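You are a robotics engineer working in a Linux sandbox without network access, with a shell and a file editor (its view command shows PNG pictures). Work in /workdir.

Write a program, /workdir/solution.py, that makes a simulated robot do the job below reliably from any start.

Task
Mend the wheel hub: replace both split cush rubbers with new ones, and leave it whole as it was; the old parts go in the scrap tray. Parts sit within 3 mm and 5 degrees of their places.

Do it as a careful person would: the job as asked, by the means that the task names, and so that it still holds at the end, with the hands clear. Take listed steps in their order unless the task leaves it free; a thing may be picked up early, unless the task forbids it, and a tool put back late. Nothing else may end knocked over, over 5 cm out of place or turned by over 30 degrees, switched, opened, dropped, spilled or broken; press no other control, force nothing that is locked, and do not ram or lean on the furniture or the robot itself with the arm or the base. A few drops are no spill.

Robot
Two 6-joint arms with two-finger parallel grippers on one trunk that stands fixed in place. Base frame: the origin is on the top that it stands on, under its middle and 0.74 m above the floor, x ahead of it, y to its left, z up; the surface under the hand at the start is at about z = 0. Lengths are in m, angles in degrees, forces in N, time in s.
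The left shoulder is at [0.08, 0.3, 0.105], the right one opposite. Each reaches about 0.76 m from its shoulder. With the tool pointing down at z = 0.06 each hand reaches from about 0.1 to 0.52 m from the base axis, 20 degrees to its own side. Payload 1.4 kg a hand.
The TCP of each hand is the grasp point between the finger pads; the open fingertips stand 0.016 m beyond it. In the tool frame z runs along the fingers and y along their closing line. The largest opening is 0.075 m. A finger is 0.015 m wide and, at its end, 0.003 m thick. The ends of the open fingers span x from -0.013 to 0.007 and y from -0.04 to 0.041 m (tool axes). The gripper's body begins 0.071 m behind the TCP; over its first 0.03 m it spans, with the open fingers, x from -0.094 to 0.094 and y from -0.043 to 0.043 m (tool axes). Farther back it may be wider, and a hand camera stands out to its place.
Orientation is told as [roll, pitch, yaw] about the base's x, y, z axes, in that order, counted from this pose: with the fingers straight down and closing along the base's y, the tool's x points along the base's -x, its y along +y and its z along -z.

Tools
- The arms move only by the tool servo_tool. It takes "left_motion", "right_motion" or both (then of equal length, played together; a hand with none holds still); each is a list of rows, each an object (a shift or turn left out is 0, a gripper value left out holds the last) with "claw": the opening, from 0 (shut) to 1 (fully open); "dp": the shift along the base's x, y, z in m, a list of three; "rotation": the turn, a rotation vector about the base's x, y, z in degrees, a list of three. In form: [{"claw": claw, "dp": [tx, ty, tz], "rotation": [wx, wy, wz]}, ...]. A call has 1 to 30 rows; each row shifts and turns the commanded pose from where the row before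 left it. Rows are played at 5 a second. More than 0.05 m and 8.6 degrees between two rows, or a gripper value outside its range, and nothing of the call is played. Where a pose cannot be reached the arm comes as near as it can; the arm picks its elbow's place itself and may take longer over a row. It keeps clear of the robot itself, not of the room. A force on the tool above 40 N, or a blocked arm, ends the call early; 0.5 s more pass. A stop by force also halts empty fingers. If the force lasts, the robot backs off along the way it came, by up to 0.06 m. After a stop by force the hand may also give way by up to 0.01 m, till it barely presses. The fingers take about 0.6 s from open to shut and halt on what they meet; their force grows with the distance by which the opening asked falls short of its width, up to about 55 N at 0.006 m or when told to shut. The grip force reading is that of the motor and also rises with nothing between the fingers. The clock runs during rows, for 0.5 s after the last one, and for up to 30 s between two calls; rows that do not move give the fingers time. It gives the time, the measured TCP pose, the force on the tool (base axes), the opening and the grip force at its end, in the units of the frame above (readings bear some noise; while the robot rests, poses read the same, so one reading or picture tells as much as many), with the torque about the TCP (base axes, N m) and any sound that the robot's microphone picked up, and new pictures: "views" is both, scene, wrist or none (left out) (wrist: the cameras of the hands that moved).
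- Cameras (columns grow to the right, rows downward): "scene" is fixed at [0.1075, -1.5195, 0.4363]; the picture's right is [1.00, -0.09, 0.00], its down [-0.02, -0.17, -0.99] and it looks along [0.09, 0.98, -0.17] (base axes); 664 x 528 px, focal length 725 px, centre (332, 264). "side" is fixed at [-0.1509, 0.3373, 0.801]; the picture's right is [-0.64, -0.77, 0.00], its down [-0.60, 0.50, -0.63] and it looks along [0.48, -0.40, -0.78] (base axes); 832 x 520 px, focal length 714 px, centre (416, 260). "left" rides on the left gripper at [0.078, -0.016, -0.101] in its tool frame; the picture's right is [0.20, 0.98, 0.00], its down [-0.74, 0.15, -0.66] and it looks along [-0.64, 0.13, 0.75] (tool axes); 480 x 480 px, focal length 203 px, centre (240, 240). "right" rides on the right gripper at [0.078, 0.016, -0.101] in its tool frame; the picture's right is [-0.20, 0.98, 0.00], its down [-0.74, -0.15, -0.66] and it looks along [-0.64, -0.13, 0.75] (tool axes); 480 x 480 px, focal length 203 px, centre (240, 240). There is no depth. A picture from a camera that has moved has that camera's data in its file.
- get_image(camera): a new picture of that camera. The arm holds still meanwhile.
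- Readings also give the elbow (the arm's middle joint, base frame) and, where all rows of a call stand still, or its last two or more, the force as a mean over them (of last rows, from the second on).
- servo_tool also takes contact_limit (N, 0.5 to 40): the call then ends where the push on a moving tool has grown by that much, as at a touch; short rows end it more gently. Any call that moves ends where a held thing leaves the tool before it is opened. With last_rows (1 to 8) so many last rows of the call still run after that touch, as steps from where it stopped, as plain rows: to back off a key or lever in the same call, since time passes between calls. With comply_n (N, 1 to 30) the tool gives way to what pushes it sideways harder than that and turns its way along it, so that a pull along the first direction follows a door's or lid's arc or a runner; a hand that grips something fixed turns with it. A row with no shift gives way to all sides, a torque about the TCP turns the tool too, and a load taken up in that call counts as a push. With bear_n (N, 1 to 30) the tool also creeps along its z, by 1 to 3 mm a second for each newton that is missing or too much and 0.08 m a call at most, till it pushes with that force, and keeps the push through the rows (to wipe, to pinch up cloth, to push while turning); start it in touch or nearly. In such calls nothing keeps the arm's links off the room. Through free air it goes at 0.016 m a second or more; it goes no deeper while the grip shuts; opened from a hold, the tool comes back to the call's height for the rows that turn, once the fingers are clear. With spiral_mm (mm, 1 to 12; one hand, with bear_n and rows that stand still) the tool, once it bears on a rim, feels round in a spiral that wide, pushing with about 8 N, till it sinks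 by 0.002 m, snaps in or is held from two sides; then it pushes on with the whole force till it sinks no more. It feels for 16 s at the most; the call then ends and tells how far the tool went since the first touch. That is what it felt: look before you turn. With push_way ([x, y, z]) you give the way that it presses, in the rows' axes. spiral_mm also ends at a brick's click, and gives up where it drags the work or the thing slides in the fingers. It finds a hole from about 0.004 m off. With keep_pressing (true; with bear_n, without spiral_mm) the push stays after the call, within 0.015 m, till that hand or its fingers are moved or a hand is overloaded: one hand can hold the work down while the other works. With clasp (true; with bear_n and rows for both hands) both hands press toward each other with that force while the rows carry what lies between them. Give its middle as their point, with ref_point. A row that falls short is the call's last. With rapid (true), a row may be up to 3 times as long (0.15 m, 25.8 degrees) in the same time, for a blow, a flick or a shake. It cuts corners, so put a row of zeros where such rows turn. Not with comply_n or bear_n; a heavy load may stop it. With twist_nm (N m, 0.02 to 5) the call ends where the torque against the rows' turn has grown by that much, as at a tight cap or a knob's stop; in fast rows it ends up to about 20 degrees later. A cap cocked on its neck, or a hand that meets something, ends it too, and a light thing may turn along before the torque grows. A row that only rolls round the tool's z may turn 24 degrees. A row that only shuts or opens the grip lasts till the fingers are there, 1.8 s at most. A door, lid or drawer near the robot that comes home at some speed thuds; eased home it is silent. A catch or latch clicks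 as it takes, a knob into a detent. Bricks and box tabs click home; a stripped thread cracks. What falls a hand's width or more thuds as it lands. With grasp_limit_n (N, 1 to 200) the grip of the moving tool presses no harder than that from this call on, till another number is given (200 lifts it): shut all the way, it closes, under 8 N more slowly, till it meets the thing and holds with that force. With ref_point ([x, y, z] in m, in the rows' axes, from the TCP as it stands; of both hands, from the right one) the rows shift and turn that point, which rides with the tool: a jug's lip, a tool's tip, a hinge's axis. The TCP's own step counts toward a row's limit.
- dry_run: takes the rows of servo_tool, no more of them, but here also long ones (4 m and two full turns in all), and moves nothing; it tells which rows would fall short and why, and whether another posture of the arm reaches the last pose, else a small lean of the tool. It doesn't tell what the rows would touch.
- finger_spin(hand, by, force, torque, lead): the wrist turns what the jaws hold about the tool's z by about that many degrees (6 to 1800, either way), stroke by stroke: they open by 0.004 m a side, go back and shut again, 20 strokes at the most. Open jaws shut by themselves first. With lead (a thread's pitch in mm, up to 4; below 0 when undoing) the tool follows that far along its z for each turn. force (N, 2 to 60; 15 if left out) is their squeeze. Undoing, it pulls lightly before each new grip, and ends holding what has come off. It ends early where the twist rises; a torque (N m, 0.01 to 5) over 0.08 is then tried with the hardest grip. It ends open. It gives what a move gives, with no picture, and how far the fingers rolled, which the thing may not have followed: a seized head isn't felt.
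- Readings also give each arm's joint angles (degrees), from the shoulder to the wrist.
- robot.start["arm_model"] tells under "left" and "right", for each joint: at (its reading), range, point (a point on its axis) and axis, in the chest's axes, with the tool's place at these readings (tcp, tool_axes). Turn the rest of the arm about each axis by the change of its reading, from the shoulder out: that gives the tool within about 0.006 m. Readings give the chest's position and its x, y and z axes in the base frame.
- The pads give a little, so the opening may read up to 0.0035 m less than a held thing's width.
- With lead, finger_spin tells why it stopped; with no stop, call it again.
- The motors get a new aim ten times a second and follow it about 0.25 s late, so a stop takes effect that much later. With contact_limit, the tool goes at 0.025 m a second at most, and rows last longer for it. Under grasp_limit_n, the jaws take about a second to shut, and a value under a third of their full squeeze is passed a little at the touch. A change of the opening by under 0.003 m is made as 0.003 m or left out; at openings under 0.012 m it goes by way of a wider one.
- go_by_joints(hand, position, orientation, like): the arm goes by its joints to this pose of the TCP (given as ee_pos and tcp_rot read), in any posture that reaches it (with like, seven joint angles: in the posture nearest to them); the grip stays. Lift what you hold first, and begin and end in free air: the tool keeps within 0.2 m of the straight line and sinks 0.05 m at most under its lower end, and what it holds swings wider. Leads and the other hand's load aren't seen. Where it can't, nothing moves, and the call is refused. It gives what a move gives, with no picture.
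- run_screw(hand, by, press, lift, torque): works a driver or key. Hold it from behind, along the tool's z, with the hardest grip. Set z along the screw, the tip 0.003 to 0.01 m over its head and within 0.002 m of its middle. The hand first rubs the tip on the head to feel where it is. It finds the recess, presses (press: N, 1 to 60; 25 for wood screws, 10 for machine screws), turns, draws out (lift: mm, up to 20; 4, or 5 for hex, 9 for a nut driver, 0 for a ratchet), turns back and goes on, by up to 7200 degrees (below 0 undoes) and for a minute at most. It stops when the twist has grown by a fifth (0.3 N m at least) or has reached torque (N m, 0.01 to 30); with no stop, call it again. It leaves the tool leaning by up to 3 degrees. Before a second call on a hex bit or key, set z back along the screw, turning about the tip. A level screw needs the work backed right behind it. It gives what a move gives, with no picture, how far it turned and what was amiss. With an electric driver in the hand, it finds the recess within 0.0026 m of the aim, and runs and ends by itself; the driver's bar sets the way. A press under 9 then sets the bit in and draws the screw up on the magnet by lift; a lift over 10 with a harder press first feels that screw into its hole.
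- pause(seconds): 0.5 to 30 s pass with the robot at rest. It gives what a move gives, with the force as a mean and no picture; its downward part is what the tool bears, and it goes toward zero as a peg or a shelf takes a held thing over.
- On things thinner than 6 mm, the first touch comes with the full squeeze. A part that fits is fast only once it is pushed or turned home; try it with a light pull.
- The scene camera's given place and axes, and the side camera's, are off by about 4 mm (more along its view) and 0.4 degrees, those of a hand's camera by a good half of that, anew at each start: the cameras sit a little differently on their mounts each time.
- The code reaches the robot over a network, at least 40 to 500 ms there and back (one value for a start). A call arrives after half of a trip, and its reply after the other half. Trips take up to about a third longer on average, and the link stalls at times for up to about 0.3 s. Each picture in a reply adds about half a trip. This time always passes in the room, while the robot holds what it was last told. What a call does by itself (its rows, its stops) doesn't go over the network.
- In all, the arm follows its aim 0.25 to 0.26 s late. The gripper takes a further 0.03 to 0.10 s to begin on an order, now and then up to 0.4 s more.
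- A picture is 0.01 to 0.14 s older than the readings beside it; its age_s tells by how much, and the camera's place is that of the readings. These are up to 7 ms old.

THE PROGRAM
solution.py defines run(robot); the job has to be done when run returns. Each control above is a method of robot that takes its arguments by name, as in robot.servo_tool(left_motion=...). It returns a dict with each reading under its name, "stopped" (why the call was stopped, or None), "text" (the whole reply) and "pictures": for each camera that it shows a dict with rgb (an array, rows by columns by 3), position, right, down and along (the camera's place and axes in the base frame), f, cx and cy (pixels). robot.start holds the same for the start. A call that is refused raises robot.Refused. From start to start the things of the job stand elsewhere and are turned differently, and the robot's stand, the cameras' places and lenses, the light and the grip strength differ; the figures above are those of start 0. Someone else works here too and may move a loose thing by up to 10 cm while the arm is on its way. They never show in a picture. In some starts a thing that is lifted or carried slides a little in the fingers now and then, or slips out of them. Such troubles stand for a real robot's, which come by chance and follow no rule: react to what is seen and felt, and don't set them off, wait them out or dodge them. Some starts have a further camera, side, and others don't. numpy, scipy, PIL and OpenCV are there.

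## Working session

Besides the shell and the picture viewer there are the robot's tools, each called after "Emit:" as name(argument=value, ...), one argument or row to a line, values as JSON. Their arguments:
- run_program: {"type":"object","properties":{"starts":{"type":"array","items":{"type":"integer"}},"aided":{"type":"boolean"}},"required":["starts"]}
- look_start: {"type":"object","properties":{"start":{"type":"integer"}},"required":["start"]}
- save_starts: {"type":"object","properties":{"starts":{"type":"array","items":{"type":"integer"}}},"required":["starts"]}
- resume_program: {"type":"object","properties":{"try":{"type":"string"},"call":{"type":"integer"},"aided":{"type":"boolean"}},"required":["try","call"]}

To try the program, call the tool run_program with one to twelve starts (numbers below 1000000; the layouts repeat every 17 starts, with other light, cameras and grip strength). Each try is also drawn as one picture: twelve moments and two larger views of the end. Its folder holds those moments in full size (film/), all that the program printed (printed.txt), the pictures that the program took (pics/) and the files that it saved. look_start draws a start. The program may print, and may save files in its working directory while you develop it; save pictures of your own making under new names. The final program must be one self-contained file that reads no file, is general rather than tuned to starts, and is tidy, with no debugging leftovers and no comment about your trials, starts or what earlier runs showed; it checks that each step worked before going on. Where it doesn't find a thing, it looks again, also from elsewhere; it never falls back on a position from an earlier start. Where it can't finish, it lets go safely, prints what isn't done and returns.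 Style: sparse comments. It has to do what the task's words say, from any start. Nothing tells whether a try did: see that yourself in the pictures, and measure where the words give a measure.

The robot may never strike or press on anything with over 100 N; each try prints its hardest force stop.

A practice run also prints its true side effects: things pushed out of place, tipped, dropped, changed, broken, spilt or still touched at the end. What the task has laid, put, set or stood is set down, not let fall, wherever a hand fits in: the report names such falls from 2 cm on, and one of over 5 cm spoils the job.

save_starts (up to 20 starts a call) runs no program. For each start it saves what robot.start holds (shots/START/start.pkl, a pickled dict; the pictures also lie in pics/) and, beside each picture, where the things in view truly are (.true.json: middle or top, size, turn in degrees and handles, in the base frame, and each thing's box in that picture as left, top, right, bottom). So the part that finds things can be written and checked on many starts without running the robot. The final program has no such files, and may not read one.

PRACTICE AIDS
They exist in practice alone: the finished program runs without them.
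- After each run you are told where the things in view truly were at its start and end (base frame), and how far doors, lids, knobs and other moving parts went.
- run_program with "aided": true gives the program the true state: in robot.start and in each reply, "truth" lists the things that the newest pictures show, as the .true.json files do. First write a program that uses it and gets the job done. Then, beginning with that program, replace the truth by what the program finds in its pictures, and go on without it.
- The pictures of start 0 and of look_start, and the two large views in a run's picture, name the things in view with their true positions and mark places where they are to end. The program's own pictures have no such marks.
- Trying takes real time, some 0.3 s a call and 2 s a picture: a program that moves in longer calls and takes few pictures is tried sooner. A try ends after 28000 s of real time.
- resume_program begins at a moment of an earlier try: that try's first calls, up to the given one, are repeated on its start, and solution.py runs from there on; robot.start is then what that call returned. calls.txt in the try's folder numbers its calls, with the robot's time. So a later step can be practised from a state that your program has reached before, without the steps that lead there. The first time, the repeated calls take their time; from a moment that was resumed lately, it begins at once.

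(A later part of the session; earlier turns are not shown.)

```bash
cd /workdir; ls -la . src runs; cat build.py; cat src/1_geometry.py
```

```text
.:
total 88
drwxr-xr-x  8 agent agent  4096 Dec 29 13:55 .
drwxr-xr-x 22 root  root   4096 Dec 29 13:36 ..
-rw-r--r--  1 agent agent  1825 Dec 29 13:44 base.py
-rw-r--r--  1 agent agent   367 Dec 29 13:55 build.py
-rw-r--r--  1 agent agent  2916 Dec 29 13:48 fitdim.py
-rw-r--r--  1 agent agent  2407 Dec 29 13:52 fitfing.py
-rw-r--r--  1 agent agent   644 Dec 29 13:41 mont.py
drwxr-xr-x  2 agent agent  4096 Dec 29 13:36 pics
drwxr-xr-x  5 agent agent  4096 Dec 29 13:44 runs
drwxr-xr-x 19 agent agent  4096 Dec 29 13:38 shots
-rw-r--r--  1 agent agent 20235 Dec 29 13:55 solution.py
drwxr-xr-x  2 agent agent  4096 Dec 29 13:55 src
drwxr-xr-x  3 agent agent  4096 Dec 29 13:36 start0
-rw-r--r--  1 agent agent  1245 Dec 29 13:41 util.py
drwxr-xr-x  2 agent agent  4096 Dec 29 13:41 v
-rw-r--r--  1 agent agent  6504 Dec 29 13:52 vis.py

runs:
total 20
drwxr-xr-x 5 agent agent 4096 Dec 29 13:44 .
drwxr-xr-x 8 agent agent 4096 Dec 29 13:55 ..
drwxr-xr-x 4 agent agent 4096 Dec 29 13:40 002_start0
drwxr-xr-x 4 agent agent 4096 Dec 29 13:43 003_start0
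drwxr-xr-x 4 agent agent 4096 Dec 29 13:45 004_start0

src:
total 36
drwxr-xr-x 2 agent agent  4096 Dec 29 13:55 .
drwxr-xr-x 8 agent agent  4096 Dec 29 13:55 ..
-rw-r--r-- 1 agent agent  2552 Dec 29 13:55 1_geometry.py
-rw-r--r-- 1 agent agent 13100 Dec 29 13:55 2_vision.py
-rw-r--r-- 1 agent agent  3836 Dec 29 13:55 3_find.py
-rw-r--r-- 1 agent agent   747 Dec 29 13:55 9_dbg.py
import glob,sys
final=len(sys.argv)>1 and sys.argv[1]=='final'
out=''
for f in sorted(glob.glob('src/*.py')):
    if final and 'dbg' in f: continue
    out+=''.join(l for l in open(f) if not (final and l.rstrip().endswith('# dbg')))
if len(sys.argv)>1 and not final: out+=open(sys.argv[1]).read()
open('solution.py','w').write(out); compile(out,'solution.py','exec')
"""Replace the split cush rubbers of a wheel hub, guided by the hand cameras."""
import itertools

import cv2
import numpy as np
from scipy.spatial.transform import Rotation

X, Y, Z = np.eye(3)
DEG = np.pi / 180
inv = np.linalg.inv
norm = np.linalg.norm

# Part sizes. Hub and carrier share one frame when assembled, with its origin on the bench.
FACE_Z, RIM_R, FLANGE_R = 0.064, 0.066, 0.076
POCKET_R, SEAT_Z, PROUD_Z = 0.016, 0.048, 0.076
RUBBER_R, RUBBER_H, BORE_R = 0.015, 0.028, 0.0062
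PIN_Z, PLATE_Z, PLATE_T, BOLT_Z, BOSS_Z, SPACER_Z = 0.056, 0.09, 0.0055, 0.0963, 0.108, 0.126
TIP_R, ROOT_R, RECESS_R, BOSS_R, SPACER_R, BOLT_R = 0.0839, 0.0765, 0.036, 0.024, 0.013, 0.0069
TEETH, FIFTH = 40, 72 * DEG
TRAY_HALF, TRAY_FLOOR, TRAY_H = np.array([0.075, 0.055]), 0.004, 0.03
LEAFLET_HALF, LEAFLET_H, LEAFLET_RUN, LEAFLET_DEPTH = 0.21, 0.265, 0.15, 0.193


class Retry(Exception):
    """A step did not work; look again and try anew."""


class Stuck(Exception):
    """The job cannot be finished."""


def turn(vector):
    return Rotation.from_rotvec(vector).as_matrix()


def spin(axis, angle):
    return turn(np.multiply.outer(angle, axis).reshape(-1, 3)).reshape(np.shape(angle) + (3, 3))


def rotvec(R):
    return Rotation.from_matrix(R).as_rotvec()


def pose(p=(0, 0, 0), R=np.eye(3)):
    T = np.zeros(np.broadcast_shapes(np.shape(p)[:-1], np.shape(R)[:-2]) + (4, 4))
    T[..., :3, :3], T[..., :3, 3], T[..., 3, 3] = R, p, 1
    return T


def apply(T, P):
    P = np.asarray(P, float)
    if P.ndim == 1:
        return T[..., :3, :3] @ P + T[..., :3, 3]
    return P @ np.swapaxes(T[..., :3, :3], -1, -2) + T[..., None, :3, 3]


def raised(T, height):
    return pose(Z * height) @ T


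def yaw_of(T):
    return np.arctan2(T[1, 0] - T[0, 1], T[0, 0] + T[1, 1])


def tilt_of(T):
    return np.arccos(np.clip(T[2, 2], -1, 1))


def upright(xy, z=0.0, yaw=0.0):
    return pose((xy[0], xy[1], z), spin(Z, yaw))


def wrap(angle, period=2 * np.pi):
    return (angle + period / 2) % period - period / 2


def unit(v):
    return v / np.maximum(norm(v, axis=-1, keepdims=True), 1e-12)


def polar(r, angle, z):
    return np.stack(np.broadcast_arrays(r * np.cos(angle), r * np.sin(angle), z), -1).astype(float)


def ring(r, z, n, phase=0.0):
    return polar(r, phase + np.arange(n) * 2 * np.pi / n, z)


def lattice(*axes):
    return np.stack(np.meshgrid(*axes, indexing="ij"), -1).reshape(-1, len(axes)).astype(float)


def ramp(value, low, high):
    return np.clip((value - low) / (high - low), 0, 1)


POCKETS = ring(0.046, 0, 5)
```

```bash
cd /workdir; cat src/2_vision.py; cat src/3_find.py; cat src/9_dbg.py; cat util.py; cat base.py
```

```text
class View:
    """A picture with its camera pose and maps of colour classes (+1 yes, -1 no, 0 hidden)."""

    def __init__(self, picture):
        self.picture = picture  # dbg
        self.image = cv2.GaussianBlur(np.asarray(picture["rgb"], np.float32), (0, 0), 0.6)
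        U, _, V = np.linalg.svd(np.array([picture["right"], picture["down"], picture["along"]]).T)
        self.T = self.read = pose(picture["position"], U @ V)
        self.f = float(picture["f"])
        self.centre = np.array([picture["cx"], picture["cy"]]) - 0.5
        self.open = np.ones(self.image.shape[:2], np.float32)
        r, g, b = cv2.split(cv2.GaussianBlur(self.image, (0, 0), 0.8) + 4)
        red, blue = np.log(r / g), np.log(b / g)
        green = ramp(red, -0.14, -0.26) * ramp(red + blue, -0.13, -0.28) * ramp(blue, 0.2, 0.1)
        bench = np.median(g[green > 0.8]) if (green > 0.8).sum() > 500 else np.median(g)
        dark = ramp(g / bench, 0.85, 0.6) * ramp(red - blue, 0.35, 0.2)
        green *= ramp(g / bench, 0.3, 0.5)
        scarlet = ramp(red, 0.4, 0.65) * ramp(blue, -0.55, -0.4)
        warm = ramp(red - blue, 0.1, 0.3) * ramp(red, -0.08, 0.02) * (1 - scarlet)
        black = dark * (1 - green)
        self.classes = {"bench": green, "red": scarlet, "warm": warm, "black": black,
                        "tan": warm * ramp(blue, -0.65, -0.45),
                        "grey": (1 - green) * (1 - warm) * (1 - scarlet) * (1 - black)}

    @property
    def eye(self):
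        return self.T[:3, 3]

    def project(self, P):
        q = (P - self.eye) @ self.T[:3, :3]
        return self.centre + self.f * q[..., :2] / np.maximum(q[..., 2:], 1e-4)

    @staticmethod
    def sample(image, uv):
        grid = np.clip(uv, -1e4, 1e4).astype(np.float32).reshape(-1, uv.shape[-2], 2)
        return cv2.remap(image, grid, None, cv2.INTER_LINEAR).reshape(uv.shape[:-1] + image.shape[2:])

    def shows(self, name, P):
        return self.sample((2 * self.classes[name] - 1) * self.open, self.project(P))

    def cover(self, P):
        """Mark the outline round these points as hidden."""
        outline = cv2.convexHull(np.clip(self.project(P), -5e3, 5e3).round().astype(np.int32))
        cv2.fillConvexPoly(self.open, outline, 0)


def search(views, T, terms, spread, pivot=(0, 0, 0), first=600):
    """Random search round T for the pose at which the marked points show the expected colours."""
    random = np.random.default_rng(0)
    spread = np.array(spread, float)
    for level in range(9):
        step = random.uniform(-1, 1, (300 if level else first, 6)) * spread * 0.55 ** level
        step[0] = 0
        centre = apply(T, pivot)
        poses = pose(centre + step[:, :3], turn(step[:, 3:])) @ pose(-centre) @ T
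        score = sum(weight * view.shows(name, apply(poses, P)).mean(1)
                    for name, P, weight in terms for view in views)
        T = poses[score.argmax()]
    return T, score.max() / sum(abs(weight) for _, _, weight in terms)


def best_yaw(view, T, terms):
    poses = T @ pose(R=spin(Z, np.arange(-36, 36) * DEG))
    return poses[sum(weight * view.shows(name, apply(poses, P)).mean(1) for name, P, weight in terms).argmax()]


def on_pockets(r, z, n):
    return (POCKETS[:, None] + ring(r, z, n)).reshape(-1, 3)


def frame_of(half, z, n=6):
    side = np.linspace(-1, 1, n)
    flat = np.vstack([lattice(side, [-1, 1]), lattice([-1, 1], side)]) * half
    return np.column_stack([flat, np.full(len(flat), z)])


CARRIER_DISC = [("warm", np.vstack([ring(r, PLATE_Z, 24, r * 99) for r in (0.057, 0.066, 0.074)]), 1.0),
                ("warm", np.vstack([ring(r, PLATE_Z - 0.003, 24, r * 99) for r in (0.089, 0.096)]), -0.8),
                ("warm", np.vstack([ring(r, PLATE_Z, 12) for r in (0.015, 0.031)]), -0.6)]
CARRIER_BOLTS = [("warm", on_pockets(0.004, BOLT_Z - 0.002, 5), -0.5),
                 ("warm", np.vstack([ring(0.046, PLATE_Z, 5, a * DEG) for a in (16, 36, 56)]), 0.3)]
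HUB_DISC = [("bench", np.vstack([ring(0.062, FACE_Z, 24), ring(0.072, 0.046, 24), ring(0.072, 0.002, 24)]), -1.0),
            ("bench", np.vstack([ring(0.084, z, 24, z * 99) for z in (0.002, 0.046)]), 0.6),
            ("grey", np.vstack([ring(0.02, FACE_Z, 12), ring(0.008, FACE_Z, 6)]), 0.8)]
HUB_RUBBERS = [("grey", on_pockets(0.0105, PROUD_Z - 0.003, 8), -1.0),
               ("grey", np.vstack([ring(r, FACE_Z + 0.003, 5, FIFTH / 2) for r in (0.035, 0.046, 0.057)]), 0.6)]
TRAY_SHAPE = [("red", np.vstack([frame_of(TRAY_HALF * 0.5, TRAY_FLOOR), frame_of(TRAY_HALF - 0.007, 0.026)]), 1.0),
              ("red", np.vstack([frame_of(TRAY_HALF + 0.008, z) for z in (0, TRAY_H)]), -1.0)]
LEAFLET_SHAPE = [
    ("bench", lattice([0.01, 0.04, 0.1], np.linspace(-0.2, 0.2, 15), [0]) @ [[1, 0, LEAFLET_H / LEAFLET_RUN], Y, Z], -1.0),
    ("bench", lattice([-0.008, -0.025], np.linspace(-0.2, 0.2, 15), [0]), 1.0),
    ("bench", lattice([0.01, 0.03], [-0.245, -0.225, 0.225, 0.245], [0]), 0.4)]

# Edge models are rows of point, tangent, colour step from outside to inside (0: any), and visibility.
WARMER, DARKER = np.array([1.0, 0, -1]), np.array([-0.5, -0.5, -0.5])
GREYER, BLACKER = np.array([1.0, -1, 1]), np.array([0.5, -1.5, 0.5])


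def edge_rows(P, tangent, colour, visible=True):
    return np.column_stack([P, np.broadcast_to(tangent, P.shape), np.broadcast_to(colour, P.shape),
                            np.broadcast_to(visible, len(P))])


def hidden(P, eye, cylinders):
    ray, out = eye - P, np.zeros(len(P), bool)
    for x, y, r, low, high in cylinders:
        near, far = np.maximum((low - P[:, 2]) / ray[:, 2], 0), np.minimum((high - P[:, 2]) / ray[:, 2], 1)
        offset = P[:, :2] - (x, y)
        t = -(offset * ray[:, :2]).sum(1) / np.maximum((ray[:, :2] ** 2).sum(1), 1e-12)
        t = np.clip(t, near, np.maximum(near, far))
        out |= (far > near + 1e-4) & (norm(offset + t[:, None] * ray[:, :2], axis=1) < r)
    return out


def seen_on(P, eye, z):
    return P + (eye - P) * ((z - P[:, 2]) / (eye[2] - P[:, 2]))[:, None]


def outline(eye, centre, far, near, colour, n, cylinders=()):
    """Edges of a round thing; far and near are its (radius, height) as seen from the eye, or None."""
    out = ring(1, 0, n)
    facing = ((eye - centre) * out).sum(1) > (far or near)[0]
    r, z = np.where(facing[:, None], near or far, far or near).T
    P = centre + out * r[:, None] + np.outer(z, Z)
    wanted = np.where(facing, near is not None, far is not None)
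    return edge_rows(P, np.cross(Z, out), colour, wanted & ~hidden(P, eye, cylinders))


def carrier_edges(eye):
    angles = ((np.arange(TEETH)[:, None] + [-0.3, -0.1, 0.1, 0.3]) * 2 * np.pi / TEETH).ravel()
    corners = polar(np.tile([ROOT_R, TIP_R, TIP_R, ROOT_R], TEETH), angles, PLATE_Z)
    sides = np.roll(corners, -1, 0) - corners
    flank = np.arange(4 * TEETH) % 4 != 1
    P, tangent = (corners + sides / 2)[flank], unit(sides)[flank]
    out = np.cross(tangent, Z)
    P[:, 2] -= PLATE_T * (((eye - P) * out).sum(1) > 0)
    tower = [(0, 0, BOSS_R + 0.002, 0.08, BOSS_Z + 0.001), (0, 0, SPACER_R + 0.002, 0.1, SPACER_Z + 0.001)]
    visible = ~hidden(P, eye, tower)
    for z in PLATE_Z - PLATE_T * np.array([0, 0.5, 1]):
        q = seen_on(P + 0.0012 * out, eye, z)
        phase = np.abs(wrap(np.arctan2(q[:, 1], q[:, 0]) * TEETH / (2 * np.pi), 1))
        visible &= norm(q[:, :2], axis=1) > np.interp(phase, [0.1, 0.3], [TIP_R, ROOT_R])
    bolts = [(x, y, BOLT_R + 0.0015, 0.08, BOLT_Z) for x, y, _ in POCKETS]
    recess = outline(eye, 0 * Z, (RECESS_R, PLATE_Z - PLATE_T), (RECESS_R, PLATE_Z), -WARMER, 40, tower + bolts)
    heads = [outline(eye, c, (BOLT_R, BOLT_Z), (BOLT_R, PLATE_Z), -WARMER, 12, tower) for c in POCKETS]
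    return np.vstack([edge_rows(P, tangent, WARMER, visible), recess] + heads)


def hub_edges(eye, kinds):
    """kinds tells for each pocket what it holds: good, split, empty, or None where that is not known."""
    rubbers = [(x, y, RUBBER_R + 0.0015, 0.06, PROUD_Z + 0.001)
               for (x, y, _), kind in zip(POCKETS, kinds) if kind != "empty"]
    drum = [(0, 0, RIM_R + 0.001, 0.04, FACE_Z)]
    top = (RUBBER_R, PROUD_Z - 0.0005)
    rows = []
    for centre, kind in zip(POCKETS, kinds):
        others = [c for c in rubbers if norm(centre[:2] - c[:2]) > 0.01]
        if kind == "good":
            rows.append(outline(eye, centre, top, (POCKET_R, FACE_Z), DARKER, 28, others))
        elif kind == "split":
            rows.append(outline(eye, centre, top, (RUBBER_R, FACE_Z), WARMER, 28, others))
        elif kind == "empty":
            rows.append(outline(eye, centre, (POCKET_R, FACE_Z), (POCKET_R, FACE_Z), 0 * Z, 28, others))
    rim = outline(eye, 0 * Z, (RIM_R, FACE_Z), None, GREYER, 72, rubbers)
    flange = outline(eye, 0 * Z, (FLANGE_R, 0.046), (FLANGE_R, 0.042), GREYER, 72, rubbers + drum)
    for edges, z in ((rim, 0.046), (flange, 0.004)):
        edges[:, 9] *= norm(seen_on(edges[:, :3], eye, z)[:, :2], axis=1) > FLANGE_R + 0.002
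    foot = outline(eye, 0 * Z, (FLANGE_R, 0.004), (FLANGE_R, 0.001), GREYER, 72,
                   drum + [(0, 0, FLANGE_R + 0.001, 0.04, 0.047)])
    return np.vstack(rows + [rim, flange, foot])


def rubber_edges(eye, colour):
    """A rubber with its origin in the middle of its lower end."""
    low, high = 0.0005, RUBBER_H - 0.0005
    rows = [outline(eye, 0 * Z, (RUBBER_R, high), (RUBBER_R, low), colour, 40)]
    reach = norm(eye[:2])
    if reach > 1.5 * RUBBER_R:
        for way in (1, -1):
            angle = np.arctan2(eye[1], eye[0]) + way * np.arccos(RUBBER_R / reach)
            rows.append(edge_rows(polar(RUBBER_R, angle, np.linspace(0.003, 0.025, 7)), way * Z, colour))
    return np.vstack(rows)


def finger_lines(side, opening):
    """The outer and the inner outline of a finger in the tool frame."""
    outer = np.array([(0.008, 0.0016, 0.013), (0.0079, 0.004, 0), (0.0078, 0.007, -0.015),
                      (0.0077, 0.0135, -0.03), (0.0076, 0.0198, -0.045)])
    inner = np.array([(-0.0068, 0, 0.012), (-0.0174, 0, 0), (-0.0277, 0, -0.015), (-0.038, 0, -0.03)])
    return [(line + Y * opening / 2) * (1, side, 1) for line in (outer, inner)]


def finger_edges(opening):
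    along = np.linspace(0.1, 0.9, 5)
    return np.vstack([edge_rows(a + np.outer(along, b - a), unit(b - a), 0 * Z)
                      for side in (1, -1) for line in finger_lines(side, opening) for a, b in zip(line, line[1:])])


def match_edges(view, T, edges, reach):
    """For each model edge, the nearest fitting edge in the picture across it."""
    uv = view.project(apply(T, edges[:, :3]))
    tangent = unit(view.project(apply(T, edges[:, :3] + 1e-4 * edges[:, 3:6])) - uv)
    normal = np.column_stack([-tangent[:, 1], tangent[:, 0]])
    offsets = np.arange(-reach - 1, reach + 1.01, 0.5)
    grid = uv[:, None] + offsets[:, None] * normal[:, None]
    profile, clear = view.sample(view.image, grid), view.sample(view.open, grid) > 0.99
    step, colour = profile[:, :-2] - profile[:, 2:], edges[:, None, 6:9]
    strength = np.where(colour.any(2), (step * colour).sum(2), norm(step, axis=2))
    before, here, after = strength[:, :-2], strength[:, 1:-1], strength[:, 2:]
    peak = (here >= before) & (here >= after) & clear[:, :-4] & clear[:, 4:]
    score = np.where(peak, here * np.exp(-0.5 * (offsets[2:-2] / reach) ** 2), 0)
    best = np.arange(len(score)), score.argmax(1)
    bend = np.minimum(before[best] - 2 * here[best] + after[best], -1e-6)
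    offset = offsets[2:-2][best[1]] + 0.25 * np.clip((before[best] - after[best]) / bend, -1, 1)
    seen = (edges[:, 9] > 0) & clear[:, len(offsets) // 2]
    return uv + offset[:, None] * normal, normal, ramp(score[best], 3, 12) * seen, seen


def track(view, T, model, pivot, reaches=(5, 4, 3, 2, 2), doubt=(0.03, 0.1)):
    """Fit the pose of an edge model. Gives the pose and the share of its edges in view that fit."""
    start = T
    prior = 0.3 / np.repeat(doubt, 3) ** 2
    for reach in reaches:
        edges = model(apply(inv(T), view.eye))
        goal, normal, weight, seen = match_edges(view, T, edges, reach)
        for _ in range(5):
            P, centre = apply(T, edges[:, :3]), apply(T, pivot)
            q = apply(inv(view.T), P)
            depth = np.maximum(q[:, 2:], 0.01)
            error = ((goal - view.project(P)) * normal).sum(1)
            slope = np.hstack([normal, -(normal * q[:, :2]).sum(1, keepdims=True) / depth]) * view.f / depth
            slope = slope @ view.T[:3, :3].T
            J = np.hstack([slope, np.cross(P - centre, slope)])
            trust = weight / (1 + (error / (0.35 * reach)) ** 2) ** 2
            back = np.r_[apply(start, pivot) - centre, rotvec(start[:3, :3] @ T[:3, :3].T)]
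            step = np.linalg.solve(J.T @ (J * trust[:, None]) + np.diag(prior), J.T @ (trust * error) + prior * back)
            T = pose(centre + step[:3], turn(step[3:])) @ pose(-centre) @ T
    fitting = (weight > 0.2) & (np.abs(error) < 1)
    view.drawn = getattr(view, "drawn", []) + [(view.project(apply(T, edges[seen, :3])), fitting[seen])]  # dbg
    return T, fitting.sum() / max(seen.sum(), 0.15 * len(seen))


def find_carrier(view, guess, spans=(0.015, 0.05, 0.14)):
    pivot = Z * PLATE_Z
    for span in spans:
        T, _ = search([view], guess, CARRIER_DISC, (span, span, 0.008, 0.04, 0.04, 0), pivot, first=1500)
        T = best_yaw(view, T, CARRIER_BOLTS)
        T, _ = search([view], T, CARRIER_DISC + CARRIER_BOLTS, (0.003, 0.003, 0.008, 0.06, 0.06, 0.05), pivot)
        fits = [track(view, T @ pose(R=spin(Z, twist * DEG)), carrier_edges, pivot) for twist in (0, -3, 3)]
        T, quality = max(fits, key=lambda fit: fit[1])
        if quality > 0.65:
            return nearest_turn(T, guess)
    return None


def nearest_turn(T, guess):
    """Of the five like poses of hub or carrier, the one nearest to the guess."""
    twist = yaw_of(inv(guess) @ T)
    return T @ pose(R=spin(Z, wrap(twist, FIFTH) - twist))


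def pocket_kinds(view, T):
    kinds = []
    for centre in POCKETS:
        P = apply(T, centre + ring(0.0105, PROUD_Z, 24))
        seen = view.sample(view.open, view.project(P)) > 0.99
        if seen.mean() < 0.6:
            kinds.append(None)
            continue
        tan, black, grey = ((view.shows(name, P)[seen] > 0).mean() for name in ("tan", "black", "grey"))
        say("      pocket", round(tan, 2), round(black, 2), round(grey, 2))  # dbg
        kinds.append("split" if tan > 0.5 else "good" if black > 0.7 else "empty" if grey > 0.4 else None)
    return kinds


def find_hub(view, guess, spans=(0.012, 0.05, 0.14)):
    """The pose of the open hub and what its pockets hold."""
    pivot = Z * FACE_Z
    for span in spans:
        T = guess
        if span > 0.02:
            T, _ = search([view], T, HUB_DISC, (span, span, 0, 0, 0, 0), pivot, first=1500)
            T = best_yaw(view, T, HUB_RUBBERS)
        T, _ = search([view], T, HUB_DISC + HUB_RUBBERS, (0.012, 0.012, 0.006, 0.03, 0.03, 0.1), pivot)
        for reaches in ((6, 5, 4), (3, 2, 2)):
            kinds = pocket_kinds(view, T)
            T, quality = track(view, T, lambda eye: hub_edges(eye, kinds), pivot, reaches)
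        if quality > 0.6 and sum(kind in ("good", "split") for kind in kinds) >= 2:
            return nearest_turn(T, guess), pocket_kinds(view, T)
    return None


BENCH_X, BENCH_Y, CELL = np.arange(-0.15, 0.62, 0.004), np.arange(-0.5, 0.75, 0.004), 0.004
BENCH = lattice(BENCH_X, BENCH_Y, [0]).reshape(len(BENCH_X), len(BENCH_Y), 3)


def bare_bench(views):
    """The cells of the bench that some picture shows bare."""
    return np.any([cv2.blur(view.shows("bench", BENCH), (3, 3)) > 0.6 for view in views], 0)


def spot_rubbers(views, colour):
    """Places where something of a rubber's size and colour is on the bench, the surest first."""
    middle = BENCH + Z * RUBBER_H / 2
    disc = cv2.getStructuringElement(cv2.MORPH_ELLIPSE, (7, 7)).astype(np.float32)
    score = np.zeros(BENCH.shape[:2])
    for view in views:
        inside = cv2.filter2D(view.shows(colour, middle), -1, disc / disc.sum())
        cells = np.nonzero(inside > 0.1)
        if not 0 < len(cells[0]) < 30000:
            continue
        ray = unit(middle[cells] - view.eye)
        across = unit(np.cross(ray, Z + 1e-3 * X))
        circle = ring(0.027, 0, 16) @ np.stack([across, np.cross(ray, across), ray], 1) + middle[cells][:, None]
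        alone = (view.shows("bench", circle).mean(1) - view.shows(colour, circle).mean(1)) / 2
        score[cells] += inside[cells] * np.where(alone > 0.25, alone, 0)
        score -= 2 * np.maximum(cv2.blur(view.shows("bench", middle), (3, 3)) - 0.5, 0)
    places = []
    while score.max() > 0.25 and len(places) < 8:
        place = BENCH[np.unravel_index(score.argmax(), score.shape)]
        say("      spot", colour, place[:2], round(score.max(), 2))  # dbg
        places.append(place[:2])
        score[norm(BENCH - place, axis=2) < 0.027] = 0
    return places


import pickle
np.set_printoptions(precision=4, suppress=True, linewidth=200)
QUIET = ["      pocket"]
RECORDS = []


def say(*a):
    if a[0] not in QUIET:
        print(*a)


def brief(T, z=0.0):
    return f"{apply(T, Z * z).round(4)} rot {np.degrees(rotvec(T[:3, :3])).round(1)}"


def overlay(view, k=2, last=3):
    im = cv2.resize(np.clip(255 * (np.asarray(view.picture["rgb"]) / 255) ** 0.8, 0, 255).astype(np.uint8), None, fx=k, fy=k, interpolation=cv2.INTER_CUBIC)
    for uv, ok in getattr(view, "drawn", [])[-last:]:
        for u, o in zip((uv + 0.5) * k - 0.5, ok):
            if np.abs(u).max() < 5000:
                cv2.circle(im, (int(round(u[0])), int(round(u[1]))), 1, (0, 255, 0) if o else (255, 0, 255), -1)
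    return im
import numpy as np, cv2, json, pickle
from PIL import Image
def load(path):
    d=json.load(open(path+'.json')); d={k:np.array(v) if isinstance(v,list) else v for k,v in d.items()}
    d['rgb']=np.array(Image.open(path+'.png').convert('RGB')); return d
def proj(p,P):
    Rm=np.array([p['right'],p['down'],p['along']]); q=(np.asarray(P)-p['position'])@Rm.T
    return np.stack([p['cx']+p['f']*q[...,0]/q[...,2],p['cy']+p['f']*q[...,1]/q[...,2]],-1)
def circ(c,r,z,n=100):
    a=np.linspace(0,2*np.pi,n); return np.stack([c[0]+r*np.cos(a),c[1]+r*np.sin(a),z+0*a],1)
def show(p,curves,box=None,k=4,gain=1.0):
    im=np.clip(p['rgb']*gain,0,255).astype(np.uint8); x0,y0,x1,y1=box or (0,0,im.shape[1],im.shape[0])
    im=cv2.resize(im[y0:y1,x0:x1],None,fx=k,fy=k,interpolation=cv2.INTER_CUBIC)
    for c in curves:
        uv=(proj(p,c)-[x0,y0])*k-0.5
        for u in uv: cv2.circle(im,(int(round(u[0])),int(round(u[1]))),0,(255,0,255),-1)
    return im
def rect(p,c,z,half=0.1,res=0.00025):
    g=np.arange(-half,half,res); Y,Xx=np.meshgrid(-g,-g)
    uv=proj(p,np.stack([c[0]+Xx,c[1]+Y,z+0*Y],-1)).astype(np.float32)-0.5
    return cv2.remap(p['rgb'],uv[...,0],uv[...,1],cv2.INTER_CUBIC)
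def sv(im,name='v/a.png'): Image.fromarray(im).save(name)
import numpy as np, pickle, time
from scipy.spatial.transform import Rotation as Rot
R0=np.diag([-1.,1,-1])
def rot(rpy): return Rot.from_euler('xyz',rpy,degrees=True).as_matrix()@R0
class X:
    def __init__(s,robot):
        s.r=robot; s.last=robot.start; s.log=[]
        s.cmd={h:(np.array(s.last[h+'_ee_pos']),rot(s.last[h+'_tcp_rot'])) for h in ('left','right')}
    def pose(s,h): return np.array(s.last[h+'_ee_pos']),rot(s.last[h+'_tcp_rot'])
    def note(s,tag,h,rep):
        s.last=rep; s.log.append((tag,h,rep))
        print(tag,h,'t',rep['time'],rep[h+'_ee_pos'],rep[h+'_tcp_rot'],'F',rep[h+'_force'],'T',rep[h+'_wrist_torque'],'w',rep[h+'_gripper_width'],rep[h+'_grasp_force'],rep['stopped'],rep.get('sound',''))
    def rows(s,h,dp,rv=(0,0,0),n=None,claw=None,still=0,step=0.03):
        dp=np.array(dp,float); rv=np.array(rv,float)
        n=n or int(max(1,np.ceil(np.linalg.norm(dp)/step),np.ceil(np.linalg.norm(rv)/7)))
        rows=[{'dp':list(dp/n),'rotation':list(rv/n)} for _ in range(n)]+[{'dp':[0,0,0]} for _ in range(still)]
        if claw is not None:
            for r in rows: r['claw']=claw
        return rows
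    def rel(s,h,dp,rv=(0,0,0),n=None,claw=None,still=0,tag='rel',step=0.03,**kw):
        rep=s.r.servo_tool(**{h+'_motion':s.rows(h,dp,rv,n,claw,still,step)},**kw)
        s.note(tag,h,rep); return rep
    def go(s,h,p,rpy,tag='go',**kw):
        p0,Rm=s.pose(h)
        return s.rel(h,np.array(p)-p0,Rot.from_matrix(rot(rpy)@Rm.T).as_rotvec(degrees=True),tag=tag,**kw)
    def save(s,name='log.pkl'): pickle.dump(s.log,open(name,'wb'))
def tr(x,names=('cush','carrier','spacer','wheel hub')):
    print('      '+'; '.join(f"{t['name'][:7]} {t['centre']} {t['yaw']} {t['tilt']}" for t in x.last.get('truth',[]) if any(k in t['name'] for k in names) and 'leaflet' not in t['name']))
```

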